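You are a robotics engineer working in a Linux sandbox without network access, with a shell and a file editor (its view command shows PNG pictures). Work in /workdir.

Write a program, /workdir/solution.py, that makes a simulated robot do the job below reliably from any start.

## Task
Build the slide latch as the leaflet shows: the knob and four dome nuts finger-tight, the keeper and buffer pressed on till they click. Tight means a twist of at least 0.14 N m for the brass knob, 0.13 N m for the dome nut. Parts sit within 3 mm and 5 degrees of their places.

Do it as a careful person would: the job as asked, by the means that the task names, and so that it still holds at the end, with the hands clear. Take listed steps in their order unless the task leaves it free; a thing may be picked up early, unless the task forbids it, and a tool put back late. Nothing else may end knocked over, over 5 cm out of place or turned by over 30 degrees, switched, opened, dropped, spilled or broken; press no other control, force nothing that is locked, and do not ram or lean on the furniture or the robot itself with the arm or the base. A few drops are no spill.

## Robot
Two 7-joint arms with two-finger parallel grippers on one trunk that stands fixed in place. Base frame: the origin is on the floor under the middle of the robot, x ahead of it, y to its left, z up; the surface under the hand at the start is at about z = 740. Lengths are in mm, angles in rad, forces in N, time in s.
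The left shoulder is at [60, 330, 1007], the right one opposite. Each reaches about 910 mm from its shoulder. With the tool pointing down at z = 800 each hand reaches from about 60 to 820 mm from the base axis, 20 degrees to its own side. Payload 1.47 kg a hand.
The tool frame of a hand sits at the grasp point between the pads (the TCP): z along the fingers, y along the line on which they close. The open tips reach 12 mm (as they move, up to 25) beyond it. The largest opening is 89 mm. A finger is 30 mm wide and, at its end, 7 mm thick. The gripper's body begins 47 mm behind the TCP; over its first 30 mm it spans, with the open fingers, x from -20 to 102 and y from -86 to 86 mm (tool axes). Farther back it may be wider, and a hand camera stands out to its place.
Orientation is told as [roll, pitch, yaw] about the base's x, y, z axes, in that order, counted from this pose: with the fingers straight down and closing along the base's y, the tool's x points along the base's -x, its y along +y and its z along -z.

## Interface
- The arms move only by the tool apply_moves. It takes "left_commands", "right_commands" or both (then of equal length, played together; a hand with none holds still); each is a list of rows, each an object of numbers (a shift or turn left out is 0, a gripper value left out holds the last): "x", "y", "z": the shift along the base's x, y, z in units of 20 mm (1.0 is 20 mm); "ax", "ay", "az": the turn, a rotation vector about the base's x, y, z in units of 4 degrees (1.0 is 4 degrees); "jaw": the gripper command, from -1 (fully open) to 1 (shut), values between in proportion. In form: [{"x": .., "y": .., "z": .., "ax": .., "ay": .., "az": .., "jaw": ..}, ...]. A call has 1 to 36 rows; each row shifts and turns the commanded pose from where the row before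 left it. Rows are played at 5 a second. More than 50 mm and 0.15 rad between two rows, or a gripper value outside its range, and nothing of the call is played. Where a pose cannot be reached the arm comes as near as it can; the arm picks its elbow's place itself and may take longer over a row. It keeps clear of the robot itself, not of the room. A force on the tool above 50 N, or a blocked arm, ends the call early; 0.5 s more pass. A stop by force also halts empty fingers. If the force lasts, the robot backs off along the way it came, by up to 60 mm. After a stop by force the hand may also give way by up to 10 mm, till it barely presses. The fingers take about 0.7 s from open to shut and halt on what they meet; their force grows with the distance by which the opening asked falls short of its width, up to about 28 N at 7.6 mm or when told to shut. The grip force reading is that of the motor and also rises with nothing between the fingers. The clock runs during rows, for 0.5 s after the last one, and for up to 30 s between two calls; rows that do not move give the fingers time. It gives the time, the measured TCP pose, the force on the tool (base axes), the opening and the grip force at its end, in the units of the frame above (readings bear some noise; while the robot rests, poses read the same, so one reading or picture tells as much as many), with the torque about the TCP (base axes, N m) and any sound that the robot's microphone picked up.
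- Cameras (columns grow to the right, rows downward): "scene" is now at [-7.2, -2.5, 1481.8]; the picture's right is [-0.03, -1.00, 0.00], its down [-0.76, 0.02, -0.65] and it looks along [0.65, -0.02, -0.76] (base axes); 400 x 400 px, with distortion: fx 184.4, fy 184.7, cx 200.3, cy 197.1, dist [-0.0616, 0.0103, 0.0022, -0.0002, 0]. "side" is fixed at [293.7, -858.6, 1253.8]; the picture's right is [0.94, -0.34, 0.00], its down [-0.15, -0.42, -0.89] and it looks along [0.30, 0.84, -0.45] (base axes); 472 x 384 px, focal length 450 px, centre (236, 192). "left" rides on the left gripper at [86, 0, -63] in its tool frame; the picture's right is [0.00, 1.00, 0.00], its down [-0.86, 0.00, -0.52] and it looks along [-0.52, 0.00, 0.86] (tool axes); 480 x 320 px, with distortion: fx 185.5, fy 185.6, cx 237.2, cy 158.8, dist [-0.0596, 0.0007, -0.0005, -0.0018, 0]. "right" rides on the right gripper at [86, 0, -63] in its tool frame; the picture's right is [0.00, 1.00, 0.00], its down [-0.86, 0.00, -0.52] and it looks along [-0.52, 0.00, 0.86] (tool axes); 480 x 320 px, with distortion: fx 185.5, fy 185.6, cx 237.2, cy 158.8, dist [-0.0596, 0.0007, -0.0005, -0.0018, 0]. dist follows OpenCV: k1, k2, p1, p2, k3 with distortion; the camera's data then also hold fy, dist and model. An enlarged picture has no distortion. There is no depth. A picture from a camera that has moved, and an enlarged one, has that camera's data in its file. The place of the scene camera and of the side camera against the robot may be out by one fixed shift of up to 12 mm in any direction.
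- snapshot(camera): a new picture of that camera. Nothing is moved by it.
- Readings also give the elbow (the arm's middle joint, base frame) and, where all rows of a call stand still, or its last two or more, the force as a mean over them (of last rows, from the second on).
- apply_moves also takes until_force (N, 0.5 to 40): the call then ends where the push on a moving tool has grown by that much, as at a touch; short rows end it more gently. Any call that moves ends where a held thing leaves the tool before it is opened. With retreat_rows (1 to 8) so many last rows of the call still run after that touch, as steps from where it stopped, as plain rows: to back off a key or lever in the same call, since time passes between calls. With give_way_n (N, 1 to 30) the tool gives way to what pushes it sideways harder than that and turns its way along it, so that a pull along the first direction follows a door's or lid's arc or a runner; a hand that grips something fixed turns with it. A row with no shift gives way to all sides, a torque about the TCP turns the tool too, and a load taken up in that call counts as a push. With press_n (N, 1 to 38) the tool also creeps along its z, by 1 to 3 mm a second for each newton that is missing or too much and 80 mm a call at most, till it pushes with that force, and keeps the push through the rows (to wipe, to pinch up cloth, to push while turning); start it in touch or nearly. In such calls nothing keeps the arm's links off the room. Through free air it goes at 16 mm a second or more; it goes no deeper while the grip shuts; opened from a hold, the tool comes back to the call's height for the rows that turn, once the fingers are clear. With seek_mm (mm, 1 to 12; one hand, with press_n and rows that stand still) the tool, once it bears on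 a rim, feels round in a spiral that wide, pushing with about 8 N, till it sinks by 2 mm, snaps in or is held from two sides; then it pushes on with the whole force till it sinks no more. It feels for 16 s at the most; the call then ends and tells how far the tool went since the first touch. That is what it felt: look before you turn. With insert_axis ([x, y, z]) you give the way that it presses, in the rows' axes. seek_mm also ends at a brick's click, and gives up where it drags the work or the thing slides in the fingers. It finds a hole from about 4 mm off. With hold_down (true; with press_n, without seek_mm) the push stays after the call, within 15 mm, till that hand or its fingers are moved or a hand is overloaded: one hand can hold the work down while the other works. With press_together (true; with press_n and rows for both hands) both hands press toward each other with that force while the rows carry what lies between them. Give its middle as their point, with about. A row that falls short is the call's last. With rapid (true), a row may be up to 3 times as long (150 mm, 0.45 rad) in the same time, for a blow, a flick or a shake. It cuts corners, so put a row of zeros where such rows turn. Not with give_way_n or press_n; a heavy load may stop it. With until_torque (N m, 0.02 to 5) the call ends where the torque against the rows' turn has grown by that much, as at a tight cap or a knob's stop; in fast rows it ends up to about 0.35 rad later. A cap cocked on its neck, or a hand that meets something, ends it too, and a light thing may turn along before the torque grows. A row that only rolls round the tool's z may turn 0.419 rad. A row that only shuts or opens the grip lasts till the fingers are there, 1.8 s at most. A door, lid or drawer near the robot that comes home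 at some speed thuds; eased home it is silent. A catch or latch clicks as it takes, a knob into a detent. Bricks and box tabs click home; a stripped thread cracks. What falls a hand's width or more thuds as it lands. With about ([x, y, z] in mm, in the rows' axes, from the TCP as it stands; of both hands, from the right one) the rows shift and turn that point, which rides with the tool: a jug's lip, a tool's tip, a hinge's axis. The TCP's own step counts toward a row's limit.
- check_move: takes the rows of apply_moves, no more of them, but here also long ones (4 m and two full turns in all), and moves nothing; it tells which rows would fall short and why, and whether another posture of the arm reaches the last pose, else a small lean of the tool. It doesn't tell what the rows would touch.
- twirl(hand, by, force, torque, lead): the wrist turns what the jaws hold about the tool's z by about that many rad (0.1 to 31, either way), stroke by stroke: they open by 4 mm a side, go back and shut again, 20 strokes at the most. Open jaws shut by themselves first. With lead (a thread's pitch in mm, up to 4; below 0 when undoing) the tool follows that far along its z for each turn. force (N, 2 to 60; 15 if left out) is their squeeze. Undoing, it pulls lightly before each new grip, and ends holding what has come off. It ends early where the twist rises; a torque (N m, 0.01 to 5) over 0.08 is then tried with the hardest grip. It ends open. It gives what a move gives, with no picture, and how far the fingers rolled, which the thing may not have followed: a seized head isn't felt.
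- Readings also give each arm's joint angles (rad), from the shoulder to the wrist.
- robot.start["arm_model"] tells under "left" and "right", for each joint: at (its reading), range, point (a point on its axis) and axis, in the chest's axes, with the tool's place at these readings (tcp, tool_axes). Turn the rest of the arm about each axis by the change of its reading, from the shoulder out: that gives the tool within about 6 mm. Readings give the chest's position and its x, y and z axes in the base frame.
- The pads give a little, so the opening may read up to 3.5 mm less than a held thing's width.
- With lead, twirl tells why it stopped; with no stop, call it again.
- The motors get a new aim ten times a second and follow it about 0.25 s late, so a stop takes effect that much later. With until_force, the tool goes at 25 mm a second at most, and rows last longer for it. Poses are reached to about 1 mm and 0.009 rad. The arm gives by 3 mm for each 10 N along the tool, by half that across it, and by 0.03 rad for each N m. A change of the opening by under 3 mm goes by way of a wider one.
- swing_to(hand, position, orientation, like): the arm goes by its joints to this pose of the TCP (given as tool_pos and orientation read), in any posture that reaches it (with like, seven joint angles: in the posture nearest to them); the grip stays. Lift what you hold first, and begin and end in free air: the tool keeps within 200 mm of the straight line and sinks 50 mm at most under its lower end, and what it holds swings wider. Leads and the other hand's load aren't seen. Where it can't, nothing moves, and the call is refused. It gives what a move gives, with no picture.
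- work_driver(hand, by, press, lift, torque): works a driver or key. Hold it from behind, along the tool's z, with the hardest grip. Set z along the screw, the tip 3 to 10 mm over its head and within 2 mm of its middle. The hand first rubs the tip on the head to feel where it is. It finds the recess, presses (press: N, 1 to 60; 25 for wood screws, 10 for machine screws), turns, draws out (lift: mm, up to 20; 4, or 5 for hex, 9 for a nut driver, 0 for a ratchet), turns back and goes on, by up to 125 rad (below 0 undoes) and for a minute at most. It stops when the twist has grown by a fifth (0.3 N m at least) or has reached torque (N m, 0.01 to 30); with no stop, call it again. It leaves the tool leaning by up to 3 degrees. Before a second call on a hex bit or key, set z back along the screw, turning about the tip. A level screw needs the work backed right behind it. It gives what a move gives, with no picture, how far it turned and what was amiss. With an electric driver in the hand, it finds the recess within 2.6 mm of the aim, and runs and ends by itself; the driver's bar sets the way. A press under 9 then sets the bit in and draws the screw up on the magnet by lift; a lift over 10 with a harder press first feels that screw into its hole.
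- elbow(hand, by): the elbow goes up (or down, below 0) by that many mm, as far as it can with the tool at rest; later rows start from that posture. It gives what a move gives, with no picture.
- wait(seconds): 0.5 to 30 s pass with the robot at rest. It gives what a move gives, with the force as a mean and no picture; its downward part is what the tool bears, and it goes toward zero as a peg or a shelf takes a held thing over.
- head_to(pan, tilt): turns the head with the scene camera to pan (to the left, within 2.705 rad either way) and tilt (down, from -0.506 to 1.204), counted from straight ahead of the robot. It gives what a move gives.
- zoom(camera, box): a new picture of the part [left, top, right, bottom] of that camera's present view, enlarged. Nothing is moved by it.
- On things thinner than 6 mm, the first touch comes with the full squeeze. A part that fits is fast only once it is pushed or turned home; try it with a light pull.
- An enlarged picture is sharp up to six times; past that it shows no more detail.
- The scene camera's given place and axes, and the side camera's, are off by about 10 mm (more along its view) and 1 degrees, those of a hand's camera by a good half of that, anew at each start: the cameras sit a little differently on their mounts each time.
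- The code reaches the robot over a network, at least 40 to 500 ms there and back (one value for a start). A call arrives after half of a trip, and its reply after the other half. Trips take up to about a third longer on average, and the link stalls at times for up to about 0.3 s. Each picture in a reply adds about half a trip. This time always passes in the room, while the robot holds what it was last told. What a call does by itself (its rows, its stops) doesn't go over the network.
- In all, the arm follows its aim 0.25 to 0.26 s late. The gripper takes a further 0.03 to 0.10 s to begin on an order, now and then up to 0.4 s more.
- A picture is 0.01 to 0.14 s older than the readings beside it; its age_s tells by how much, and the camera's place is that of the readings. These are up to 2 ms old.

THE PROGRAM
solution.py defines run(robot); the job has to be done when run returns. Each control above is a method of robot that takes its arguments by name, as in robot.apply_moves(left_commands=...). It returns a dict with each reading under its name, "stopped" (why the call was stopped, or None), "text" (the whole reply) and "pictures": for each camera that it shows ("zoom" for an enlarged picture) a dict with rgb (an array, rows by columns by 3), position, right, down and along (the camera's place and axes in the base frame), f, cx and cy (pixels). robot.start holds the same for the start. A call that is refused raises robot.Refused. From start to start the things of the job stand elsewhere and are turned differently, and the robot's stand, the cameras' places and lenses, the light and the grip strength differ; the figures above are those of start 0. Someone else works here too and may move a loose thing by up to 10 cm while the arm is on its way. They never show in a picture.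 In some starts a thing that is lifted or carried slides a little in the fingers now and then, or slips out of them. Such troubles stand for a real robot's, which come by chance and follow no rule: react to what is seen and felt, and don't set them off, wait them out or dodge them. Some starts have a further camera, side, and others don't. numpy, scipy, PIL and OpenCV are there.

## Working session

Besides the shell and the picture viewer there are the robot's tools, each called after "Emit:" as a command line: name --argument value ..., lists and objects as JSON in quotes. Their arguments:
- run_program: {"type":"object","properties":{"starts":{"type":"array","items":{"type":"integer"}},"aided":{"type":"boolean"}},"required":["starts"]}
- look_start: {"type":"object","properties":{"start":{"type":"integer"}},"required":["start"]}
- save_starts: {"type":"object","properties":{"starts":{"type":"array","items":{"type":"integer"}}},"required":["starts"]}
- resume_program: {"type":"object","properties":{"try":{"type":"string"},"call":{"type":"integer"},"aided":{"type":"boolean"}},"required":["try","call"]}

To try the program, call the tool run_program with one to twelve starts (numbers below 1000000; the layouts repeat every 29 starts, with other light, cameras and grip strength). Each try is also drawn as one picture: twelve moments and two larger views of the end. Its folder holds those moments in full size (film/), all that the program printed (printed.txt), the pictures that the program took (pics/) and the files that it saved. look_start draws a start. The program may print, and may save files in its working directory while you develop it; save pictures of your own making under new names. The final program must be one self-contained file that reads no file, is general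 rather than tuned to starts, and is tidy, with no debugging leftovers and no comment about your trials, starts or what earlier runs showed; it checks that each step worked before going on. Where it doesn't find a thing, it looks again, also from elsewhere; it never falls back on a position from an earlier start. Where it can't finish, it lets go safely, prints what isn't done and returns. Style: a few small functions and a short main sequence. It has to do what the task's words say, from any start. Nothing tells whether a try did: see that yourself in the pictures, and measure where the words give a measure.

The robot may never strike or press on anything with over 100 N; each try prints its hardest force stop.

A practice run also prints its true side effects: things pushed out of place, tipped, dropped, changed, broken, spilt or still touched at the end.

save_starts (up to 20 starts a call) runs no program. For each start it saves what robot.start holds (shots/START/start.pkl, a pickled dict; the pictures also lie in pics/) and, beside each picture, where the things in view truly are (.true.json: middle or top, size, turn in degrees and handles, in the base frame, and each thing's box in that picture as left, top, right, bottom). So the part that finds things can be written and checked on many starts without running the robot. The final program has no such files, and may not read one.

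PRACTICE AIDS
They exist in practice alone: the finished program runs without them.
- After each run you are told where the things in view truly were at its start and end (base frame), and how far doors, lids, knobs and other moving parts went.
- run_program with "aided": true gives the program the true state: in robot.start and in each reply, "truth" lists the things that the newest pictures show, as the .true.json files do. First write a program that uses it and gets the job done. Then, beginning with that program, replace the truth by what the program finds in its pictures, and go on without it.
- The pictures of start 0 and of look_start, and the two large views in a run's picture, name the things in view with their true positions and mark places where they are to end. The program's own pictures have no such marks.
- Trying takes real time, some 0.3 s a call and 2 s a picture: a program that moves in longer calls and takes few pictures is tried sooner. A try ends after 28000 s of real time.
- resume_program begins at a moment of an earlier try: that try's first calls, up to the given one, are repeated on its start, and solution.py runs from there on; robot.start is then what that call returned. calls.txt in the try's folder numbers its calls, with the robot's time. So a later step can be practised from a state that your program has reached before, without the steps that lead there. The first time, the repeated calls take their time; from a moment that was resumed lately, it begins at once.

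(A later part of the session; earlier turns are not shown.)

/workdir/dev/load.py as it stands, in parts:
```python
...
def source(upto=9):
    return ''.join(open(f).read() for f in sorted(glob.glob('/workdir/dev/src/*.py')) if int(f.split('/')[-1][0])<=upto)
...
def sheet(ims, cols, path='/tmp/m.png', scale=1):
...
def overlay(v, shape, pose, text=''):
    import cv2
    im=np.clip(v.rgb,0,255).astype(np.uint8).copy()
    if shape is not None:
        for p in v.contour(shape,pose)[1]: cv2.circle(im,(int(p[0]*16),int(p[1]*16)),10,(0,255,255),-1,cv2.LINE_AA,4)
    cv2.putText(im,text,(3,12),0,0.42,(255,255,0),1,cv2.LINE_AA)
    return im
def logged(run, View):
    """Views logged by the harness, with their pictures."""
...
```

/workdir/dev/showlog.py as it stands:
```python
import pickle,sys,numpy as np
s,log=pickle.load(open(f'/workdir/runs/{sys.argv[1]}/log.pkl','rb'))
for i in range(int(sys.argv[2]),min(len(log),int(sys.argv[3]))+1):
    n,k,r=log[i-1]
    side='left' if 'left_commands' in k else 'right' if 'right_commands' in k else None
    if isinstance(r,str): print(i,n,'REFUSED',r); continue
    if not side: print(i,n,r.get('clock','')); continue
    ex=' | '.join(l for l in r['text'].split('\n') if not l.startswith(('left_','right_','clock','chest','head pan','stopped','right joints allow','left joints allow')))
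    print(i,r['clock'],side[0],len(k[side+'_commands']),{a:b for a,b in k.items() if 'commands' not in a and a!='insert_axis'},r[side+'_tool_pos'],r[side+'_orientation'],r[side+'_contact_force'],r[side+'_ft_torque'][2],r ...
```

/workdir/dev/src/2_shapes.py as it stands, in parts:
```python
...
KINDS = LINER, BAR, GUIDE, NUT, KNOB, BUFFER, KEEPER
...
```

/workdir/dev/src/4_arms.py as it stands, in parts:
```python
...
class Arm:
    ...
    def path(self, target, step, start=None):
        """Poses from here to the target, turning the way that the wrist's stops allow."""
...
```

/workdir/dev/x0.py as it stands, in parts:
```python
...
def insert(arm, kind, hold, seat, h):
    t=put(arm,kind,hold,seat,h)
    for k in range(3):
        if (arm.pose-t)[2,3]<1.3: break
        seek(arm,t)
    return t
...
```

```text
truly, at the start (base frame, mm): nylon liner middle [717.0, 156.0, 748.0], turned 53.0 degrees; bolt guide middle [506.0, 197.0, 751.0], turned -74.0 degrees; nylon liner middle [430.0, 76.0, 748.0], turned -180.0 degrees; bolt guide middle [543.0, 99.0, 751.0], turned -158.0 degrees; slide bar middle [471.0, -52.0, 748.0], turned 82.0 degrees; brass knob middle [664.0, -259.0, 760.0], turned 68.0 degrees; dome nut middle [485.0, 76.0, 749.0], turned -3.0 degrees; dome nut middle [547.0, -132.0, 749.0], turned 29.0 degrees; dome nut middle [569.0, -83.0, 749.0], turned 126.0 degrees; dome nut middle [731.0, -325.0, 749.0], turned 124.0 degrees; brass keeper middle [546.0, -252.0, 751.0], turned 61.0 degrees; rubber buffer middle [788.0, 312.0, 749.0], turned -17.0 degrees; cracked wheel middle [595.0, 380.0, 751.0], turned -90.0 degrees
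truly, at the end (base frame, mm): nylon liner middle [675.0, -74.0, 780.0], turned 90.0 degrees; bolt guide middle [510.0, 168.0, 752.0], turned 41.0 degrees; nylon liner middle [675.0, 16.0, 780.0], turned -90.0 degrees; bolt guide middle [675.0, 16.0, 786.0], turned -90.0 degrees; slide bar middle [675.0, -30.0, 785.0], turned 90.0 degrees; brass knob middle [664.0, -259.0, 760.0], turned 68.0 degrees; dome nut middle [485.0, 76.0, 749.0], turned -3.0 degrees; dome nut middle [547.0, -132.0, 749.0], turned 29.0 degrees; dome nut middle [569.0, -83.0, 749.0], turned 126.0 degrees; dome nut middle [731.0, -325.0, 749.0], turned 124.0 degrees; brass keeper middle [546.0, -252.0, 751.0], turned 61.0 degrees; rubber buffer middle [788.0, 312.0, 749.0], turned -17.0 degrees; combination spanner middle [510.0, 545.0, 757.0], turned -90.0 degrees; spanner rest middle [510.0, 545.0, 747.0], turned -90.0 degrees; cracked wheel middle [595.0, 380.0, 751.0], turned -90.0 degrees; axle nut middle [670.0, 491.0, 826.0], turned -90.0 degrees
two sides; the commanded pose is now the measured one
[83]   lower 5 [-0.93  0.07  0.11] [-0.1  0.3  0. ] []
[87]   seen 0.94 [-0.19 -0.02  0.02] [ 0.5   0.04 -7.42]
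[87] STEP liner [674.99 -74.99] t 171.2
[96]   spot liner left [716.43 156.38] 0.96 [-0.19  0.05] 0.0 tilt 0.18 cost 1.3
[99]   spot liner left [716.4  156.32] 0.96 [-0.03 -0.06] -0.0 tilt 0.18 cost 1.3
[105]   taken 23.9 27.6 0.87 [0.18 0.15 0.03] [0.12 0.1  0.02]
[108]   in hand 0.91 0.87 [-0.15  0.   -0.17] [  0.22 -10.25  -0.03]
[111]   lower 5 [0.42 0.09 0.36] [-0.1  0.1  0.6] []
[115]   seen 0.95 [ 0.58  0.21 -0.16] [-0.42 -1.21 -3.66]
[115] STEP slide bar [675.   -29.99] t 226.4
[125]   spot slide bar right [471.12 -52.15] 0.8 [ 0.5  -0.18] 0.01 tilt 0 cost 0.7
[128]   spot slide bar right [471.27 -52.33] 0.83 [ 0.15 -0.17] -0.01 tilt 0 cost 0.7
[135]   taken 22.0 27.8 0.79 [-0.37  0.12 -0.5 ] [-0.57 -0.27 -0.5 ]
[138]   in hand 0.91 0.79 [-0.07 -0.08  0.07] [-0.33 -1.1   0.61]
[140]   lower 5 [ 0.46 -0.37 -0.44] [ 0.5 -0.4 -1.2] []
[144]   seen 0.88 [ 0.27  0.01 -0.22] [ 1.53  0.82 -1.58]
[144] STEP guide [675.01  15.01] t 279.1
[152]   spot guide left [542.49  99.14] 0.96 [0.3  0.29] 0.0 tilt 0 cost 0.6
[155]   spot guide left [542.4   99.39] 0.95 [-0.1   0.25] -0.0 tilt 0 cost 0.6
[161]   taken 24.4 27.3 0.9 [ 0.36  0.12 -0.41] [ 0.19  0.08 -0.41]
[164]   in hand 0.88 0.9 [0.06 0.02 0.18] [-0.02  9.11 -0.47]
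[168]   lower 5 [ 0.37 -0.35 21.65] [ 0.   0.1 -0.6] []
[169]   seek None
[174]   lower 5 [ 0.26  0.25 -0.75] [-2.4 -2.3  4.3] []
[180]   seen 0.83 [-0.14  0.47 -0.4 ] [-0.86 -7.58 -3.93]
[180] STEP guide [674.99 -74.99] t 354.3
[189]   spot guide right [506.13 196.7 ] 0.96 [0.02 0.23] -0.0 tilt 0 cost 1.7
[192]   spot guide right [506.4  196.61] 0.95 [ 0.26 -0.09] 0.0 tilt 0 cost 1.7
[198]   taken 24.0 27.7 0.95 [ 0.02 -0.44  0.09] [0.26 0.26 0.09]
Trouble: the right hand did not get where it should (stopped in row 8 (right hand): the held thing left the tool; the commanded pose is now the measured one).
[213]   spot guide right [508.47 168.97] 0.5 [-1.39  0.5 ] -0.01 tilt 0 cost 0.9
Trouble: the guide is not where it was.
[226]   spot guide right [509.23 168.14] 0.43 [-1.58 -0.47] -0.0 tilt 0 cost 0.9
Trouble: the guide is not where it was.
[239]   spot guide right [508.46 168.8 ] 0.5 [-1.54 -0.53] 0.0 tilt 0 cost 0.9
[242]   spot guide right [508.79 169.14] 0.49 [0.34 0.34] -0.0 tilt 0 cost 0.9
Trouble: the guide is not where it was.
giving up
calls 243 pictures 55 real s 730

start 36: the program ran to its end; ended at 1317 s after 694 calls; force stops 0; side effects: none; picture: runs/026_start36/film.png
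truly, at the start (base frame, mm): nylon liner middle [832.0, 167.0, 748.0], turned -57.0 degrees; bolt guide middle [724.0, 111.0, 751.0], turned 57.0 degrees; nylon liner middle [641.0, 16.0, 748.0], turned -76.0 degrees; bolt guide middle [615.0, 93.0, 751.0], turned 152.0 degrees; slide bar middle [814.0, -107.0, 748.0], turned 103.0 degrees; brass knob middle [641.0, -146.0, 760.0], turned 44.0 degrees; dome nut middle [594.0, -339.0, 749.0], turned -156.0 degrees; dome nut middle [598.0, -67.0, 749.0], turned -158.0 degrees; dome nut middle [526.0, -180.0, 749.0], turned -43.0 degrees; dome nut middle [551.0, -92.0, 749.0], turned -98.0 degrees; brass keeper middle [747.0, -336.0, 751.0], turned 112.0 degrees; rubber buffer middle [562.0, -247.0, 749.0], turned 86.0 degrees; cracked wheel middle [645.0, 280.0, 751.0], turned -90.0 degrees; combination spanner middle [560.0, 445.0, 757.0], turned -90.0 degrees; axle nut middle [720.0, 391.0, 826.0], turned -90.0 degrees; spanner rest middle [560.0, 445.0, 747.0], turned -90.0 degrees
truly, at the end (base frame, mm): nylon liner middle [724.0, -175.0, 780.0], turned -91.0 degrees; bolt guide middle [724.0, -175.0, 786.0], turned 90.0 degrees; nylon liner middle [726.0, -85.0, 780.0], turned -90.0 degrees; bolt guide middle [725.0, -85.0, 786.0], turned 90.0 degrees; slide bar middle [725.0, -132.0, 785.0], turned 89.0 degrees; brass knob middle [725.0, -132.0, 807.0], turned 120.0 degrees; dome nut middle [753.0, -85.0, 806.0], turned -15.0 degrees; dome nut middle [697.0, -175.0, 806.0], turned -82.0 degrees; dome nut middle [753.0, -175.0, 806.0], turned 104.0 degrees; dome nut middle [697.0, -85.0, 806.0], turned -18.0 degrees; brass keeper middle [725.0, -238.0, 786.0], turned 90.0 degrees; rubber buffer middle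 [725.0, -14.0, 784.0], turned 115.0 degrees; combination spanner middle [560.0, 445.0, 757.0], turned -90.0 degrees; spanner rest middle [560.0, 445.0, 747.0], turned -90.0 degrees; scrap tray middle [570.0, 670.0, 754.0], turned -90.0 degrees; axle nut middle [720.0, 455.0, 826.0], turned -90.0 degrees
  0.02 13.74]
[558] STEP knob [ 725.02 -129.98] t 1069.8
[565]   bar 0.86 [-0.06 -0.58  0.  ]
[568]   spot knob right [ 640.49 -146.16] 0.96 [-0.28 -0.64] -0.0 tilt 0 cost 0.7
[571]   spot knob right [ 640.44 -145.91] 0.96 [-0.05  0.26] -0.0 tilt 0 cost 0.7
[580]   taken 29.5 25.9 0.87 [ 0.74 -0.12 -0.05] [-0.33 -0.09 -0.06]
[583]   in hand 0.88 0.87 [-0.3  -0.02 -0.82] [-0.17 -9.58 -0.01]
[585]   lower 4 [ 1.2  -0.42  6.36] [ 0.1 -0.5  0.1] []
[586]   turned [ 1.43 -0.51  6.17] [-0.5 -1.5  3.1]
[591]   pull True [ 0.  -0.3  0.8] [ 0.1 -1.  -4.2] []
[595]   strokes right 0 240
[602]     stroke 0 29.6 [0.9 1.1 0.1] [-0.42  0.45  0.28]
[604]     stroke 1 29.2 [0.5 0.8 1.7] [ 0.38 -0.35  0.18]
[606]     stroke 2 29.8 [-0.1 -1.   1.2] [ 0.38 -0.15  0.38]
[608]     stroke 3 29.7 [-0.1  0.4 -0.1] [-0.82  0.35  0.88]
[610]     stroke 4 29.3 [ 0.4  0.5 -0.5] [-0.22 -1.35  0.78]
[612]     stroke 5 29.5 [ 1.  -0.6  0.8] [ 0.58 -0.65  0.58]
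[614]     stroke 6 29.4 [0.1 0.9 0.9] [-0.62  0.05  0.78]
[616]     stroke 7 29.1 [-2.3  0.2 -0.6] [-0.42 -0.15  0.08]
[620]   creep 0.83 [0.15 0.25 0.23] 29.8
[621]   tight after 4.8 turns
[624]   seen 0.9 [-0.15 -0.54  0.44] [ 1.04 -0.42 -0.27]
[624] STEP buffer [725.06 -13.98] t 1205.5
[631]   spot buffer right [ 562.11 -246.67] 0.82 [-0.12 -0.05] 0.0 tilt 0.12 cost 1.0
[634]   spot buffer right [ 561.91 -246.52] 0.84 [-0.2   0.14] 0.0 tilt 0.12 cost 1.0
[639]   taken 20.0 25.3 0.82 [ 0.08 -0.19 -0.41] [ 0.12  0.37 -0.4 ]
[642]   in hand 0.8 0.82 [-0.05 -0.03 -0.04] [ -0.11 -11.13   0.01]
[647]   lower 5 [0.04 0.   8.56] [-1.9 -1.1  0. ] []
[648]   lower 9 [-0.11  0.07  7.86] [-1.2 -1.1  0.4] []
[649]   lower 12 [-0.72  0.   -0.84] [ 0.5 -0.1  0.2] ['snap']
[650]   pull True [0.1 0.1 0. ] [-2.1 -1.1 -0.7] ['snap']
[654]   seen 0.85 [-0.31  0.04 -0.18] [-1.84  2.25 -0.09]
[654] STEP keeper [ 724.99 -237.98] t 1256.6
[661]   spot keeper right [ 746.94 -335.64] 0.95 [-0.08  0.56] 0.0 tilt 0 cost 0.7
[664]   spot keeper right [ 747.   -335.69] 0.94 [ 0.06 -0.06] 0.0 tilt 0 cost 0.7
[669]   taken 34.1 26.2 0.94 [-0.5  -0.09  0.42] [-0.31  0.25  0.42]
[672]   in hand 0.92 0.94 [ 0.14 -0.04  0.12] [ 0.02  6.15 -0.8 ]
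[677]   lower 5 [-0.32 -0.16  7.02] [-0.8  0.7 -2.8] []
[678]   lower 9 [ 0.06 -0.16  0.52] [-3.7 -1.   3.8] []
[679]   lower 12 [-0.22  0.24 -0.79] [-3.5  0.  -0.2] ['snap']
[682]   pull True [0. 0. 0.] [ 0.6  2.7 -2.8] ['snap']
[687]   seen 0.93 [-0.3   0.07 -0.7 ] [-2.97 -5.63  1.04]
calls 694 pictures 105 real s 1903

start 38: the program ran to its end; ended at 1312 s after 646 calls; force stops 0; side effects: none; picture: runs/026_start38/film.png
truly, at the start (base frame, mm): nylon liner middle [753.0, 88.0, 748.0], turned -51.0 degrees; bolt guide middle [545.0, 281.0, 751.0], turned 22.0 degrees; nylon liner middle [458.0, -5.0, 748.0], turned -59.0 degrees; bolt guide middle [764.0, 273.0, 751.0], turned -46.0 degrees; slide bar middle [551.0, 108.0, 748.0], turned 127.0 degrees; brass knob middle [865.0, -217.0, 760.0], turned 124.0 degrees; dome nut middle [431.0, -154.0, 749.0], turned -29.0 degrees; dome nut middle [649.0, -270.0, 749.0], turned -146.0 degrees; dome nut middle [458.0, -326.0, 749.0], turned 156.0 degrees; dome nut middle [759.0, -183.0, 749.0], turned 137.0 degrees; brass keeper middle [587.0, -48.0, 751.0], turned -24.0 degrees; rubber buffer middle [514.0, -80.0, 749.0], turned 24.0 degrees
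truly, at the end (base frame, mm): nylon liner middle [674.0, -75.0, 780.0], turned -90.0 degrees; bolt guide middle [675.0, 15.0, 786.0], turned 90.0 degrees; nylon liner middle [676.0, 15.0, 780.0], turned -90.0 degrees; bolt guide middle [675.0, -75.0, 786.0], turned -90.0 degrees; slide bar middle [675.0, -32.0, 785.0], turned 89.0 degrees; brass knob middle [675.0, -32.0, 807.0], turned -157.0 degrees; dome nut middle [703.0, 15.0, 806.0], turned 128.0 degrees; dome nut middle [647.0, 15.0, 806.0], turned 14.0 degrees; dome nut middle [703.0, -75.0, 806.0], turned -70.0 degrees; dome nut middle [647.0, -75.0, 806.0], turned -81.0 degrees; brass keeper middle [675.0, -138.0, 786.0], turned -90.0 degrees; rubber buffer middle [675.0, 86.0, 784.0], turned 54.0 degrees; combination spanner middle [510.0, 545.0, 757.0], turned -90.0 degrees; spanner rest middle [510.0, 545.0, 747.0], turned -90.0 degrees; cracked wheel middle [595.0, 380.0, 751.0], turned -90.0 degrees; axle nut middle [670.0, 491.0, 826.0], turned -90.0 degrees
.12] -0.0 tilt 0.6 cost 5.9
[511]   taken 29.4 23.0 0.89 [0.28 0.15 0.59] [0.21 0.04 0.54]
[511]   aside [520.   -15.05]
[514]   in hand 0.87 0.89 [ 0.08 -0.06  0.06] [-0.01  2.8   0.07]
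[522]   spot knob right [520.14 -15.69] 0.95 [-0.91  0.01] 0.0 tilt 0 cost 0.6
[525]   spot knob right [520.7  -15.59] 0.95 [0.56 0.1 ] -0.0 tilt 0 cost 0.6
[533]   taken 29.2 23.1 0.91 [ 0.28 -0.28  0.04] [ 0.14 -0.26  0.04]
[536]   in hand 0.92 0.91 [ 0.48  0.02 -0.23] [-0.43 21.28  0.01]
[538]   lower 4 [0.5  0.48 5.85] [0.2 0.6 0.9] []
[539]   turned [0.49 0.83 5.75] [0.  0.  2.4]
[543]   pull True [ 0.  -0.5  1.2] [ 0.3 -0.5 -4.1] []
[547]   strokes right 0 240
[553]     stroke 0 29.7 [0.3 0.9 0.8] [-0.29  0.89  0.07]
[555]     stroke 1 29.6 [-0.3  0.2 -0.1] [ 0.61 -0.41 -1.03]
[557]     stroke 2 29.3 [0.  0.  0.2] [-0.09 -0.51 -0.43]
[559]     stroke 3 29.7 [0.1 0.8 1.3] [-0.29  0.19  0.37]
[561]     stroke 4 29.8 [-1.   1.4  2.5] [-0.29 -0.51  0.77]
[563]     stroke 5 29.4 [-0.3  0.4  1.1] [-0.39 -0.71  0.57]
[565]     stroke 6 29.7 [-0.7  0.7  0.9] [0.51 0.39 0.87]
[567]     stroke 7 29.6 [0.  0.1 0.9] [ 0.51 -0.11  0.67]
[572]   creep 0.83 [0.02 0.16 0.24 0.2 ] 29.1
[573]   tight after 4.8 turns
[576]   seen 0.9 [-0.07 -0.13  0.27] [ 1.29 -0.19 -0.07]
[576] STEP buffer [675.03  85.9 ] t 1189.7
[583]   spot buffer left [513.71 -79.39] 0.86 [-0.46  0.26] 0.0 tilt 0 cost 0.6
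[586]   spot buffer left [513.7  -79.73] 0.85 [-0.01 -0.34] 0.0 tilt 0 cost 0.6
[591]   taken 20.0 23.1 0.75 [-0.85  0.38 -0.81] [-0.1  -0.22 -0.8 ]
[594]   in hand 0.81 0.75 [-0.08 -0.   -0.07] [ -0.09 -10.13   0.  ]
[601]   lower 5 [-0.37 -0.2   8.19] [-0.3 -0.1  0.1] []
[602]   lower 9 [-0.27 -0.1   7.69] [-1.1 -0.1 -0.4] []
[603]   lower 12 [-0.97 -0.23 -0.91] [-0.8  0.2 -0.4] ['snap']
[604]   pull True [0.1 0.  0.1] [-2.3  0.2 -2.5] ['snap']
[608]   seen 0.76 [-0.33  0.01 -0.24] [0.98 0.39 0.06]
[608] STEP keeper [ 674.95 -138.1 ] t 1245.1
[617]   spot keeper right [586.75 -47.84] 0.96 [0.1  0.27] 0.01 tilt 0 cost 2.5
[620]   spot keeper right [586.65 -47.71] 0.96 [-0.1   0.13] 0.0 tilt 0 cost 2.5
[625]   taken 33.9 23.4 0.92 [ 0.6  -0.07  0.11] [ 0.53 -0.01  0.11]
[628]   in hand 0.94 0.92 [ 0.07 -0.02  0.16] [-0.27  5.29 -0.38]
[630]   lower 5 [ 0.13 -0.1   0.73] [-0.1  0.5 -2.2] []
[631]   lower 9 [-0.27  0.39 -0.57] [ 2.2  0.9 -4.1] ['snap']
[635]   pull True [0. 0. 0.] [-0.8  0.7 -3.6] ['snap']
[640]   seen 0.87 [-0.35  0.07 -0.81] [-3.35 -4.2   2.02]
calls 646 pictures 103 real s 1744

start 39: the program ran to its end; ended at 1171 s after 669 calls; force stops 0; side effects: none; picture: runs/026_start39/film.png
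truly, at the start (base frame, mm): nylon liner middle [666.0, -36.0, 748.0], turned -107.0 degrees; bolt guide middle [425.0, 180.0, 751.0], turned 80.0 degrees; nylon liner middle [587.0, 251.0, 748.0], turned -153.0 degrees; bolt guide middle [531.0, 170.0, 751.0], turned -27.0 degrees; slide bar middle [449.0, -9.0, 748.0], turned 41.0 degrees; brass knob middle [334.0, -192.0, 760.0], turned 73.0 degrees; dome nut middle [408.0, -196.0, 749.0], turned 142.0 degrees; dome nut middle [454.0, -175.0, 749.0], turned -159.0 degrees; dome nut middle [639.0, -364.0, 749.0], turned -12.0 degrees; dome nut middle [679.0, -326.0, 749.0], turned -169.0 degrees; brass keeper middle [466.0, -283.0, 751.0], turned -63.0 degrees; rubber buffer middle [693.0, 41.0, 749.0], turned 151.0 degrees; cracked wheel middle [495.0, 330.0, 751.0], turned -90.0 degrees; axle nut middle [570.0, 441.0, 826.0], turned -90.0 degrees; cheek plate middle [570.0, 473.0, 818.0], turned -90.0 degrees
truly, at the end (base frame, mm): nylon liner middle [575.0, -125.0, 780.0], turned 90.0 degrees; bolt guide middle [575.0, -125.0, 786.0], turned 90.0 degrees; nylon liner middle [576.0, -34.0, 780.0], turned -90.0 degrees; bolt guide middle [575.0, -35.0, 786.0], turned -91.0 degrees; slide bar middle [575.0, -79.0, 785.0], turned 89.0 degrees; brass knob middle [575.0, -79.0, 807.0], turned 117.0 degrees; dome nut middle [603.0, -35.0, 806.0], turned -51.0 degrees; dome nut middle [603.0, -125.0, 806.0], turned -22.0 degrees; dome nut middle [547.0, -35.0, 806.0], turned 126.0 degrees; dome nut middle [547.0, -125.0, 806.0], turned 41.0 degrees; brass keeper middle [575.0, -188.0, 786.0], turned -90.0 degrees; rubber buffer middle [575.0, 36.0, 784.0], turned 57.0 degrees; combination spanner middle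 [410.0, 495.0, 757.0], turned -90.0 degrees; spanner rest middle [410.0, 495.0, 747.0], turned -90.0 degrees; axle nut middle [570.0, 505.0, 826.0], turned -90.0 degrees; axle nut middle [570.0, 441.0, 826.0], turned -90.0 degrees
[ 333.78 -191.89] 0.93 [-0.17 -0.1 ] 0.0 tilt 0 cost 0.3
[527]   taken 29.7 27.8 0.91 [0.4  0.37 0.74] [ 0.4  -0.1   0.74]
[530]   in hand 0.93 0.91 [-0.26  0.    0.09] [ -0.03 -10.43   0.  ]
[537]   lower 4 [ 0.46 -0.02  6.3 ] [ 0.5  0.4 -0.4] []
[538]   turned [ 0.63 -0.12  6.2 ] [-0.2  0.9  2.5]
[540]   pull True [-0.4 -0.9  1.5] [ 1.3 -0.1 -4.1] []
[544]   strokes right 0 240
[553]     stroke 0 29.7 [-0.5  0.7  0.7] [-0.21 -0.28  0.93]
[555]     stroke 1 29.3 [ 0.2 -0.7 -0.2] [-0.41  0.92  0.73]
[557]     stroke 2 29.8 [ 1.  -0.4  0.8] [1.29 0.62 1.23]
[559]     stroke 3 29.8 [ 0.6 -0.1 -0.4] [ 0.19 -0.98  0.83]
[561]     stroke 4 29.1 [-0.2 -0.4  0.6] [-0.21  0.02  0.83]
[563]     stroke 5 29.5 [0.9 0.6 0.8] [0.19 0.52 0.33]
[565]     stroke 6 29.5 [-0.7  0.8  0.4] [ 0.59 -0.28  1.83]
[567]     stroke 7 29.2 [-0.2 -0.3  0.3] [ 1.19 -0.48  0.23]
[571]   creep 0.81 [0.12 0.23 0.25] 29.2
[572]   tight after 4.8 turns
[575]   seen 0.89 [ 0.25  1.05 -0.02] [0.95 0.82 0.09]
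[575] STEP buffer [574.71  35.99] t 1038.7
[584]   spot buffer left [693.75  41.43] 0.94 [0.66 0.35] -0.0 tilt 0.06 cost 0.9
[587]   spot buffer left [693.39  41.56] 0.93 [-0.35  0.13] -0.0 tilt 0.06 cost 0.9
[594]   taken 20.3 28.3 0.72 [ 0.28 -0.04 -0.44] [ 0.3  -0.33 -0.44]
[597]   in hand 0.75 0.72 [-0.07 -0.02 -0.98] [0.04 5.02 0.01]
[600]   lower 5 [ 0.43 -0.26  0.46] [ 0.7 -3.6  0.8] ['snap']
[605]   pull True [0.1 0.  0. ] [-0.4  1.6 -0.4] ['snap']
[609]   seen 0.88 [ 0.27  0.09 -0.26] [-0.71 -0.18  0.3 ]
[609] STEP keeper [ 575.1  -188.01] t 1087.5
[618]   spot keeper right [ 466.47 -283.82] 0.94 [-0.55 -0.59] 0.01 tilt 0 cost 0.3
[621]   spot keeper right [ 466.29 -283.72] 0.88 [-0.18  0.09] -0.0 tilt 0 cost 0.3
[628]   taken 34.1 27.9 0.78 [ 0.7   0.1  -0.39] [ 0.42 -0.05 -0.39]
[631]   in hand 0.93 0.78 [0.04 0.05 0.7 ] [ 0.07 11.39 -0.19]
[638]   lower 5 [-0.62  0.18  7.99] [-0.5 -2.1 -2.8] []
[639]   lower 9 [-0.2   0.26  0.89] [-0.9 -3.7 -0.1] []
[640]   lower 12 [-0.31 -0.34 -0.21] [ 0.4 -3.  -2.7] ['snap']
[645]   pull True [0.2 0.4 1. ] [ 0.2 -0.7 -1.1] ['snap', 'pop']
[649]   in hand 0.93 0.78 [-0.06  0.02 -0.  ] [0.18 7.32 0.02]
[652]   lower 5 [ 1.62 -0.12  9.89] [-0.2 -0.3 -2.9] ['pop']
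[653]   lower 9 [-0.05 -0.22  0.89] [-2.8  0.2 -1.6] ['pop']
[654]   lower 12 [-0.41 -0.18 -0.31] [-3.5  0.2 -1.6] ['snap']
[659]   pull True [-0.1  0.   0. ] [-0.8  0.5 -4. ] ['pop', 'snap']
[664]   seen 0.92 [-0.82 -0.   -0.6 ] [-1.88 -5.34  0.87]
calls 669 pictures 99 real s 1703

start 40: the program ran to its end; ended at 1127 s after 652 calls; force stops 0; side effects: none; picture: runs/026_start40/film.png
truly, at the start (base frame, mm): nylon liner middle [410.0, -128.0, 748.0], turned -90.0 degrees; bolt guide middle [600.0, 315.0, 751.0], turned -123.0 degrees; nylon liner middle [412.0, 132.0, 748.0], turned -20.0 degrees; bolt guide middle [424.0, 334.0, 751.0], turned -160.0 degrees; slide bar middle [460.0, 24.0, 748.0], turned 161.0 degrees; brass knob middle [484.0, -238.0, 760.0], turned 72.0 degrees; dome nut middle [545.0, -50.0, 749.0], turned -104.0 degrees; dome nut middle [524.0, -134.0, 749.0], turned -174.0 degrees; dome nut middle [610.0, -154.0, 749.0], turned 95.0 degrees; dome nut middle [585.0, -309.0, 749.0], turned 74.0 degrees; brass keeper middle [698.0, -189.0, 751.0], turned 143.0 degrees; rubber buffer middle [497.0, 191.0, 749.0], turned 70.0 degrees
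truly, at the end (base frame, mm): nylon liner middle [625.0, -24.0, 780.0], turned -90.0 degrees; bolt guide middle [625.0, -25.0, 786.0], turned -90.0 degrees; nylon liner middle [626.0, 66.0, 780.0], turned 90.0 degrees; bolt guide middle [625.0, 65.0, 786.0], turned -90.0 degrees; slide bar middle [626.0, 23.0, 785.0], turned 90.0 degrees; brass knob middle [626.0, 23.0, 807.0], turned 180.0 degrees; dome nut middle [653.0, 65.0, 806.0], turned 8.0 degrees; dome nut middle [653.0, -25.0, 806.0], turned -77.0 degrees; dome nut middle [597.0, -25.0, 806.0], turned -174.0 degrees; dome nut middle [597.0, 65.0, 806.0], turned -103.0 degrees; brass keeper middle [625.0, -88.0, 786.0], turned 90.0 degrees; rubber buffer middle [625.0, 136.0, 784.0], turned 41.0 degrees; combination spanner middle [460.0, 595.0, 757.0], turned -90.0 degrees; spanner rest middle [460.0, 595.0, 747.0], turned -90.0 degrees; cracked wheel middle [545.0, 430.0, 751.0], turned -90.0 degrees; axle nut middle [620.0, 541.0, 826.0], turned -90.0 degrees
4]
[502]     stroke 6 17.0 [-0.6 -0.7 -0.4] [ 0.29 -0.29  0.56]
[506]   creep 4.12 [0.2  0.29 0.36] 17.0
[507]   tight after 4.66 turns
[510]   seen 0.87 [ 0.25  0.11 -0.09] [-1.07 -2.22 17.06]
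[510] STEP knob [625.09  20.04] t 876.1
[520]   bar 0.92 [-0.09  0.85  0.  ]
[524]   spot knob right [ 484.44 -237.71] 0.9 [ 0.08 -0.21] 0.0 tilt 0 cost 0.5
[527]   spot knob right [ 484.29 -237.53] 0.92 [-0.15  0.17] 0.0 tilt 0 cost 0.5
[533]   taken 29.4 28.1 0.84 [ 0.68  0.06 -0.26] [ 0.4  -0.17 -0.26]
[536]   in hand 0.9 0.84 [-0.26 -0.02 -0.02] [ 0.32 -9.58 -0.  ]
[538]   lower 4 [0.69 0.16 6.19] [-0.8  0.   0. ] []
[539]   turned [0.23 0.14 6.39] [ 0.6 -0.5  4.1]
[542]   pull True [ 0.3 -0.8  1.2] [ 0.1  0.6 -3.9] []
[545]   strokes left 0 240
[551]     stroke 0 29.1 [-0.7  1.  -0.1] [-0.39  0.01  0.2 ]
[553]     stroke 1 29.4 [ 0.7 -1.   0.4] [ 0.51 -1.19  0.8 ]
[555]     stroke 2 29.5 [0.2 0.6 0.8] [-0.09 -0.29  0.6 ]
[557]     stroke 3 29.0 [ 0.  -0.2  1.8] [0.41 0.01 1.5 ]
[559]     stroke 4 29.7 [-1.1  0.3  0.5] [ 0.71 -0.19  1.8 ]
[561]     stroke 5 29.6 [ 0.  -0.6 -0.1] [-0.39  0.61  0.7 ]
[563]     stroke 6 29.6 [-0.1  0.5  0.3] [ 0.91 -0.19  0.9 ]
[565]     stroke 7 29.5 [-0.7 -0.5 -0.6] [ 0.51 -0.89  0.2 ]
[569]   creep 0.8 [0.15 0.24 0.28] 29.5
[570]   tight after 4.79 turns
[573]   seen 0.75 [-0.43  0.67 -0.56] [-0.9   2.15  0.19]
[573] STEP buffer [625.3  136.04] t 1007.4
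[582]   spot buffer left [496.73 191.2 ] 0.94 [0.2  0.17] -0.0 tilt 0 cost 0.4
[585]   spot buffer left [496.68 191.44] 0.94 [-0.05  0.25] 0.0 tilt 0 cost 0.4
[594]   taken 19.5 28.1 0.81 [ 0.27  0.04 -0.2 ] [ 0.11  0.87 -0.2 ]
[597]   in hand 0.79 0.81 [-0.1  -0.01  0.02] [ 0.   -6.55 -0.  ]
[604]   lower 5 [-0.27  0.1  -0.06] [ 0.9 -2.2 -1.8] ['snap']
[608]   pull True [ 0.  -0.1  0.1] [-0.2 -0.3  0. ] ['snap']
[612]   seen 0.89 [-0.28  0.27 -0.39] [-2.4  -1.35  0.05]
[612] STEP keeper [624.9  -87.96] t 1060.6
[622]   spot keeper right [ 698.26 -189.21] 0.77 [-0.6   0.32] 0.02 tilt 0.12 cost 0.8
[625]   spot keeper right [ 698.28 -189.42] 0.77 [ 0.03 -0.21] -0.01 tilt 0.12 cost 0.8
[629]   taken 34.1 28.0 0.71 [-0.42  0.04  1.15] [-0.17  0.03  1.18]
[632]   in hand 0.88 0.71 [0.22 0.02 0.51] [ 0.42 15.43 -1.82]
[636]   lower 5 [ 0.38 -0.28  1.39] [-0.1 -0.3 -2. ] []
[637]   lower 9 [ 0.14 -0.02  0.19] [ 1.4  0.  -1.7] ['snap']
[641]   pull True [0.1 0.  0. ] [-0.3 -0.5 -3.4] ['snap']
[645]   seen 0.92 [-0.1   0.06 -0.73] [ -3.12 -10.     0.66]
calls 652 pictures 95 real s 1600

start 42: the program ran to its end; ended at 1328 s after 639 calls; force stops 0; side effects: none; picture: runs/026_start42/film.png
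truly, at the start (base frame, mm): nylon liner middle [440.0, -52.0, 748.0], turned 21.0 degrees; bolt guide middle [539.0, 136.0, 751.0], turned 173.0 degrees; nylon liner middle [761.0, 242.0, 748.0], turned -170.0 degrees; bolt guide middle [668.0, 286.0, 751.0], turned -48.0 degrees; slide bar middle [544.0, -38.0, 748.0], turned -67.0 degrees; brass knob middle [494.0, -198.0, 760.0], turned -175.0 degrees; dome nut middle [610.0, 140.0, 749.0], turned 126.0 degrees; dome nut middle [482.0, -302.0, 749.0], turned 64.0 degrees; dome nut middle [605.0, -218.0, 749.0], turned -163.0 degrees; dome nut middle [556.0, -251.0, 749.0], turned 123.0 degrees; brass keeper middle [766.0, -74.0, 751.0], turned 90.0 degrees; rubber buffer middle [468.0, 198.0, 749.0], turned -28.0 degrees; cracked wheel middle [595.0, 380.0, 751.0], turned -90.0 degrees; axle nut middle [670.0, 491.0, 826.0], turned -90.0 degrees
truly, at the end (base frame, mm): nylon liner middle [675.0, 15.0, 780.0], turned 89.0 degrees; bolt guide middle [675.0, 15.0, 786.0], turned -90.0 degrees; nylon liner middle [674.0, -75.0, 780.0], turned -90.0 degrees; bolt guide middle [674.0, -75.0, 786.0], turned -90.0 degrees; slide bar middle [675.0, -30.0, 785.0], turned -91.0 degrees; brass knob middle [675.0, -30.0, 807.0], turned -133.0 degrees; dome nut middle [647.0, -75.0, 806.0], turned -176.0 degrees; dome nut middle [703.0, 15.0, 806.0], turned -135.0 degrees; dome nut middle [647.0, 15.0, 806.0], turned -73.0 degrees; dome nut middle [703.0, -75.0, 806.0], turned -136.0 degrees; brass keeper middle [675.0, -138.0, 786.0], turned 90.0 degrees; rubber buffer middle [675.0, 86.0, 784.0], turned -58.0 degrees; combination spanner middle [510.0, 545.0, 757.0], turned -90.0 degrees; spanner rest middle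 [510.0, 545.0, 747.0], turned -90.0 degrees; cracked wheel middle [595.0, 380.0, 751.0], turned -90.0 degrees; axle nut middle [670.0, 491.0, 826.0], turned -90.0 degrees
 0.23 -0.02 -0.36]
[498]   creep 4.14 [0.11 0.12 0.21 0.24] 17.3
[499]   tight after 4.66 turns
[502]   seen 0.88 [-0.07  0.52 -0.08] [-0.76 -0.37  5.69]
[502] STEP knob [675.12 -30.11] t 1061.7
[509]   bar 0.87 [0.32 0.45 0.  ]
[512]   spot knob right [ 494.66 -198.5 ] 0.95 [ 0.27 -0.6 ] -0.0 tilt 0 cost 0.6
[515]   spot knob right [ 494.58 -198.33] 0.96 [-0.09  0.17] -0.0 tilt 0 cost 0.6
[521]   taken 29.5 26.2 0.93 [ 0.2   0.01 -0.26] [ 0.05 -0.39 -0.26]
[524]   in hand 0.89 0.93 [-0.34  0.07  0.24] [ -0.01 -11.15   0.  ]
[528]   lower 4 [-0.16 -0.6   6.2 ] [1.8 0.7 0.8] []
[529]   turned [-0.15 -0.43  6.  ] [1.  0.3 2.8]
[534]   pull True [-0.2  0.5  1.4] [ 0.6 -1.5 -4.7] []
[537]   strokes right 0 240
[542]     stroke 0 29.4 [ 0.  -0.6  0.1] [-0.12  0.06 -0.12]
[544]     stroke 1 29.3 [ 0.3 -0.1 -0.2] [ 0.38  0.06 -0.32]
[546]     stroke 2 29.8 [0.5 2.2 0. ] [-0.62  0.06 -0.72]
[548]     stroke 3 29.7 [-0.4 -0.9  1.3] [-0.12  0.16  0.48]
[550]     stroke 4 29.0 [0.9 0.2 1.1] [-0.72 -0.14 -0.02]
[552]     stroke 5 29.5 [ 0.3 -0.5  0.1] [-0.02 -0.14  1.28]
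[554]     stroke 6 29.6 [1.1 0.3 0.3] [ 0.18 -0.04  0.38]
[556]     stroke 7 29.0 [-0.9  0.1  0.3] [-0.52  0.36 -1.02]
[561]   creep 0.89 [0.01 0.23 0.24 0.44] 29.0
[562]   tight after 4.81 turns
[565]   seen 0.92 [0.   0.11 0.3 ] [1.79 0.46 0.01]
[565] STEP buffer [675.25  85.89] t 1201.5
[573]   spot buffer left [468.25 197.96] 0.8 [ 0.  -0.3] -0.0 tilt 0 cost 0.5
[576]   spot buffer left [467.93 198.07] 0.77 [-0.32  0.11] 0.0 tilt 0 cost 0.5
[581]   taken 19.5 26.0 0.73 [ 0.79 -0.04 -0.3 ] [ 0.32 -0.5  -0.3 ]
[584]   in hand 0.71 0.73 [-0.06  0.01  0.01] [ 0.  -2.5  0. ]
[590]   lower 5 [-0.1  -0.27  0.32] [ 0.1 -0.1 -0.5] ['snap']
[591]   pull True [0.  0.  0.1] [-1.1 -0.4 -0.7] ['snap']
[595]   seen 0.81 [-0.05  0.23 -0.39] [-3.19 -1.08  0.01]
[595] STEP keeper [ 675.   -138.11] t 1253.0
[603]   spot keeper right [766.72 -74.02] 0.63 [-0.62 -0.02] -0.01 tilt 0.3 cost 1.5
[606]   spot keeper right [767.83 -74.06] 0.78 [ 1.11 -0.04] -0.0 tilt 0.3 cost 1.5
[612]   taken 33.8 25.8 0.69 [-1.37  0.47 -0.25] [-0.    0.46  0.18]
[615]   in hand 0.84 0.69 [ 0.31 -0.03  0.58] [-0.11 23.23  0.16]
[621]   lower 5 [0.03 0.14 1.26] [ 0.2  0.3 -2.8] []
[622]   lower 9 [0.26 0.08 0.83] [-1.1 -2.8  4.4] []
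[623]   lower 12 [-0.12 -0.24  0.04] [-0.4 -1.1 -1.6] ['snap']
[628]   pull True [0. 0. 0.] [ 3.8 -0.3 -3.4] ['snap']
[633]   seen 0.81 [-0.09 -0.07 -0.92] [ 2.11 -5.57 -6.21]
calls 639 pictures 91 real s 1947

start 43: the program ran to its end; ended at 428 s after 241 calls; force stops 0; side effects: none; picture: runs/026_start43/film.png
truly, at the start (base frame, mm): nylon liner middle [342.0, 181.0, 748.0], turned -146.0 degrees; bolt guide middle [435.0, 87.0, 751.0], turned 92.0 degrees; nylon liner middle [533.0, 278.0, 748.0], turned -27.0 degrees; bolt guide middle [526.0, 183.0, 751.0], turned 49.0 degrees; slide bar middle [417.0, -38.0, 748.0], turned 81.0 degrees; brass knob middle [662.0, -56.0, 760.0], turned 108.0 degrees; dome nut middle [496.0, -44.0, 749.0], turned -35.0 degrees; dome nut middle [449.0, -230.0, 749.0], turned -67.0 degrees; dome nut middle [364.0, -251.0, 749.0], turned 177.0 degrees; dome nut middle [640.0, -320.0, 749.0], turned -49.0 degrees; brass keeper middle [614.0, -256.0, 751.0], turned -73.0 degrees; rubber buffer middle [341.0, 99.0, 749.0], turned -164.0 degrees; cracked wheel middle [495.0, 380.0, 751.0], turned -90.0 degrees; axle nut middle [570.0, 491.0, 826.0], turned -90.0 degrees; cheek plate middle [570.0, 523.0, 818.0], turned -90.0 degrees
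truly, at the end (base frame, mm): nylon liner middle [575.0, 15.0, 780.0], turned -90.0 degrees; bolt guide middle [447.0, 117.0, 752.0], turned -104.0 degrees; nylon liner middle [575.0, -74.0, 780.0], turned -90.0 degrees; bolt guide middle [574.0, 15.0, 786.0], turned 90.0 degrees; slide bar middle [575.0, -29.0, 785.0], turned 90.0 degrees; brass knob middle [662.0, -56.0, 760.0], turned 108.0 degrees; dome nut middle [496.0, -44.0, 749.0], turned -35.0 degrees; dome nut middle [449.0, -230.0, 749.0], turned -67.0 degrees; dome nut middle [364.0, -251.0, 749.0], turned 177.0 degrees; dome nut middle [640.0, -320.0, 749.0], turned -49.0 degrees; brass keeper middle [614.0, -256.0, 751.0], turned -73.0 degrees; rubber buffer middle [341.0, 99.0, 749.0], turned -164.0 degrees; combination spanner middle [410.0, 545.0, 757.0], turned -90.0 degrees; spanner rest middle [410.0, 545.0, 747.0], turned -90.0 degrees; axle nut middle [570.0, 491.0, 826.0], turned -90.0 degrees; cheek plate middle [570.0, 523.0, 818.0], turned -90.0 degrees
s held from two sides; the commanded pose is now the measured one
[77]   lower 5 [-0.67 -0.62 -0.51] [-0.5  0.9  0.4] []
[81]   seen 0.96 [ 0.4  -0.38 -0.47] [ 0.52 -0.96  5.08]
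[81] STEP liner [575.   -74.97] t 148.7
[90]   spot liner left [532.37 278.01] 0.92 [-0.65  0.16] -0.01 tilt 0 cost 0.6
[93]   spot liner left [532.26 278.  ] 0.9 [-0.11 -0.01] 0.0 tilt 0 cost 0.6
[98]   taken 24.0 23.9 0.92 [-0.24  0.1   0.19] [ 0.41 -0.05  0.19]
[101]   in hand 0.83 0.92 [0.02 0.03 2.64] [-0.39 -0.47  0.37]
[104]   in hand 0.92 0.92 [ 0.    0.01 -0.13] [ 0.03 -3.12 -0.  ]
[107]   lower 5 [-0.11  0.2  -0.53] [-0.1 -0.9  0.5] []
[111]   seen 0.97 [ 0.37  0.59 -0.17] [-0.47 -1.94 -6.18]
[111] STEP slide bar [575.02 -29.97] t 195.6
[119]   spot slide bar right [417.44 -38.29] 0.8 [0.16 0.6 ] -0.0 tilt 0 cost 0.5
[122]   spot slide bar right [417.6  -38.35] 0.81 [ 0.16 -0.06] 0.0 tilt 0 cost 0.5
[127]   taken 22.0 23.9 0.73 [-1.23 -0.08 -0.  ] [-0.07  0.59 -0.  ]
[130]   in hand 0.74 0.73 [-0.06  0.13  0.17] [-0.07 -6.3  -1.55]
[137]   lower 5 [ 0.31 -0.71 -0.8 ] [ 0.4  0.6 -1.6] []
[141]   seen 0.78 [ 0.57  0.28 -0.83] [-1.09  1.1   4.89]
[141] STEP guide [575.05  15.03] t 242.3
[150]   spot guide left [525.89 183.34] 0.95 [-1.13  0.41] 0.0 tilt 0 cost 0.4
[153]   spot guide left [525.85 183.33] 0.94 [-0.04 -0.01] -0.0 tilt 0 cost 0.4
[163]   taken 24.0 23.3 0.95 [-0.51  0.13  0.79] [-0.41 -0.02  0.79]
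[166]   in hand 0.95 0.95 [ 0.11 -0.    0.01] [ 0.09  6.06 -0.66]
[168]   lower 5 [-0.24 -0.56 20.87] [ 0.   0.  -2.3] []
[169]   seek None
[170]   lower 5 [-1.58  0.13 -2.02] [1.8 0.3 3.2] []
[177]   seen 0.86 [-0.56  0.15 -0.17] [-1.88 -4.33 -3.71]
[177] STEP guide [575.   -74.97] t 308.5
[186]   spot guide right [434.31  87.18] 0.95 [-0.41 -0.27] -0.0 tilt 0 cost 0.5
[189]   spot guide right [434.22  87.29] 0.95 [-0.09  0.1 ] -0.0 tilt 0 cost 0.5
[196]   taken 24.2 24.0 0.88 [0.16 0.43 0.08] [ 0.11 -0.31  0.09]
Trouble: the right hand did not get where it should (stopped in row 11 (right hand): the held thing left the tool; the commanded pose is now the measured one).
[213]   spot guide right [446.61 115.73] 0.32 [-0.42 -1.3 ] 0.04 tilt 0 cost 0.5
Trouble: the guide is not where it was.
[226]   spot guide right [446.08 116.13] 0.36 [-0.57 -0.96] -0.0 tilt 0 cost 0.5
Trouble: the guide is not where it was.
[240]   spot guide right [446.23 116.18] 0.37 [-0.54 -0.76] 0.0 tilt 0 cost 0.5
Trouble: the guide is not where it was.
giving up
calls 241 pictures 56 real s 602
```

```bash
cd /workdir; python3 dev/showlog.py 026_start32 72 77 | cut -c1-260; python3 dev/showlog.py 026_start32 93 101 | cut -c1-260; python3 - <<'EOF'
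import pickle
for st,ns in ((32,(74,95)),(33,(193,)),(35,(213,)),(43,(213,))):
    s,log=pickle.load(open(f'/workdir/runs/026_start{st}/log.pkl','rb'))
    for n in ns: print(st,n,[(t['name'],t['centre'],t['size'],t['yaw'],t['tilt']) for t in log[n-1][2].get('truth',[]) if t['name'] in('nylon liner','bolt guide')])
EOF
grep -c "left the\|has left" runs/026_*/printed.txt | tr '\n' ' '; grep -h Trouble runs/026_*/printed.txt | cut -c1-120 | sort | uniq -c
```

```text
72 129.2 l 12 {} [525.2, -34.8, 818.0] [-0.002, -0.004, 3.138] [0.5, 0.4, 0.4] 0.0 23.6  
73 wait 130.2
74 zoom 
75 131.3 l 6 {} [525.6, -34.8, 818.0] [0.0, -0.002, 3.138] [0.5, 0.4, 1.6] -0.03 0.0 row 1 (left hand): the held thing left the tool; the commanded p 
76 132.3 l 1 {} [525.3, -34.8, 817.7] [0.0, -0.002, 3.138] [1.0, 0.1, -0.2] -0.05 10.0  
77 136.8 l 19 {} [338.8, 480.1, 984.6] [0.0, -0.002, 3.138] [-0.2, -0.1, 0.1] -0.01 10.0  
93 167.5 l 17 {} [525.9, -35.7, 820.6] [0.0, 0.008, -3.138] [-0.3, 0.6, 6.6] -0.02 24.0  
94 wait 168.6
95 zoom 
96 170.0 l 3 {} [526.3, -36.7, 819.7] [0.003, 0.023, -3.138] [-3.4, 2.3, 20.3] 0.03 24.0  
97 170.8 l 1 {} [526.5, -37.1, 817.7] [0.0, 0.014, -3.138] [-6.7, 5.3, 33.8] 0.0 24.0  
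98 171.6 l 1 {} [526.3, -36.6, 817.3] [0.007, 0.01, -3.142] [0.9, -1.3, 18.1] -0.02 24.0  
99 172.4 l 1 {} [523.9, -35.2, 816.6] [0.004, -0.007, -3.14] [0.8, -2.4, 9.6] -0.01 24.0  
100 173.2 l 1 {} [523.6, -35.1, 816.6] [0.002, -0.012, -3.14] [1.1, -1.8, 9.4] 0.03 24.0  
101 173.9 l 1 {} [522.6, -34.2, 816.8] [0.0, -0.012, -3.14] [1.6, -1.9, 4.6] 0.03 24.0  
32 74 [('nylon liner', [283.0, -10.0, 748.0], [24.0, 31.0, 16.0], -103.0, 0), ('bolt guide', [502.0, 120.0, 751.0], [24.0, 80.0, 22.0], -165.0, 0), ('nylon liner', [527.0, -35.0, 782.0], [24.0, 31.0, 16.0], 90.0, 6), ('bolt guide', [605.0, 89.0, 751.0], [24.0, 80.0, 22.0], -12.0, 0)]
32 95 [('nylon liner', [526.0, -36.0, 798.0], [24.0, 31.0, 16.0], -90.0, 1), ('bolt guide', [502.0, 120.0, 751.0], [24.0, 80.0, 22.0], -165.0, 0), ('nylon liner', [527.0, -35.0, 781.0], [24.0, 31.0, 16.0], 90.0, 5), ('bolt guide', [605.0, 89.0, 751.0], [24.0, 80.0, 22.0], -12.0, 0)]
33 193 [('nylon liner', [626.0, 15.0, 780.0], [24.0, 31.0, 16.0], -90.0, 0), ('bolt guide', [585.0, 209.0, 751.0], [24.0, 80.0, 22.0], 49.0, 180), ('nylon liner', [625.0, -75.0, 780.0], [24.0, 31.0, 16.0], -91.0, 0), ('bolt guide', [700.0, 217.0, 751.0], [24.0, 80.0, 22.0], -101.0, 0)]
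35 213 [('nylon liner', [675.0, -74.0, 780.0], [24.0, 31.0, 16.0], 90.0, 0), ('bolt guide', [510.0, 168.0, 752.0], [24.0, 80.0, 22.0], 41.0, 90), ('nylon liner', [675.0, 16.0, 780.0], [24.0, 31.0, 16.0], -90.0, 0), ('bolt guide', [675.0, 16.0, 786.0], [24.0, 80.0, 22.0], -90.0, 0)]
43 213 [('nylon liner', [575.0, 15.0, 780.0], [24.0, 31.0, 16.0], -90.0, 0), ('bolt guide', [447.0, 117.0, 752.0], [24.0, 80.0, 22.0], -104.0, 90), ('nylon liner', [575.0, -74.0, 780.0], [24.0, 31.0, 16.0], -90.0, 0), ('bolt guide', [574.0, 15.0, 786.0], [24.0, 80.0, 22.0], 90.0, 0)]
runs/026_start29/printed.txt:1 runs/026_start30/printed.txt:1 runs/026_start31/printed.txt:0 runs/026_start32/printed.txt:1 runs/026_start33/printed.txt:1 runs/026_start35/printed.txt:1 runs/026_start36/printed.txt:0 runs/026_start38/printed.txt:1 runs/026_start39/printed.txt:0 runs/026_start40/printed.txt:0 runs/026_start42/printed.txt:0 runs/026_start43/printed.txt:1       2 Trouble: the dome nut is not where it was.
      2 Trouble: the fingers missed the guide.
      1 Trouble: the fingers missed the liner.
      8 Trouble: the guide is not where it was.
      1 Trouble: the left hand did not get where it should (out of reach).
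      1 Trouble: the left hand did not get where it should (stopped in row 1 (left hand): the held thing left the tool; the comm
      1 Trouble: the left hand did not get where it should (stopped in row 10 (left hand): the held thing left the tool; the com
      1 Trouble: the left hand did not get where it should (stopped in row 11 (left hand): the held thing left the tool; the com
      1 Trouble: the liner cannot be put down as it is held.
      2 Trouble: the right hand did not get where it should (out of reach).
      1 Trouble: the right hand did not get where it should (stopped in row 11 (right hand): the held thing left the tool; the c
      1 Trouble: the right hand did not get where it should (stopped in row 14 (right hand): the held thing left the tool; the c
      1 Trouble: the right hand did not get where it should (stopped in row 8 (right hand): the held thing left the tool; the co
      1 Trouble: the right hand did not get where it should (stopped in row 9 (right hand): the held thing left the tool; the co
```

```bash
cd /workdir; python3 - <<'EOF'
import sys; sys.path.insert(0,'/workdir/dev')
from load import *
exec(source(9))
K={k.name:k for k in KINDS}
ims=[]
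for st,ns in ((32,(74,95)),(33,(193,)),(35,(213,)),(43,(213,)),(31,(470,))):
    V={v.meta['n']:v for v in logged(f'026_start{st}',View)}
    for n in ns:
        v=V[min(V,key=lambda m:abs(m-n))]; m=v.meta
        ims.append(overlay(v,None,m['pose'],f"{st} {m['n']} {m['who']} {m['side']}"))
sheet(ims,3,scale=0.9)
EOF
```

```text
(no output)
```

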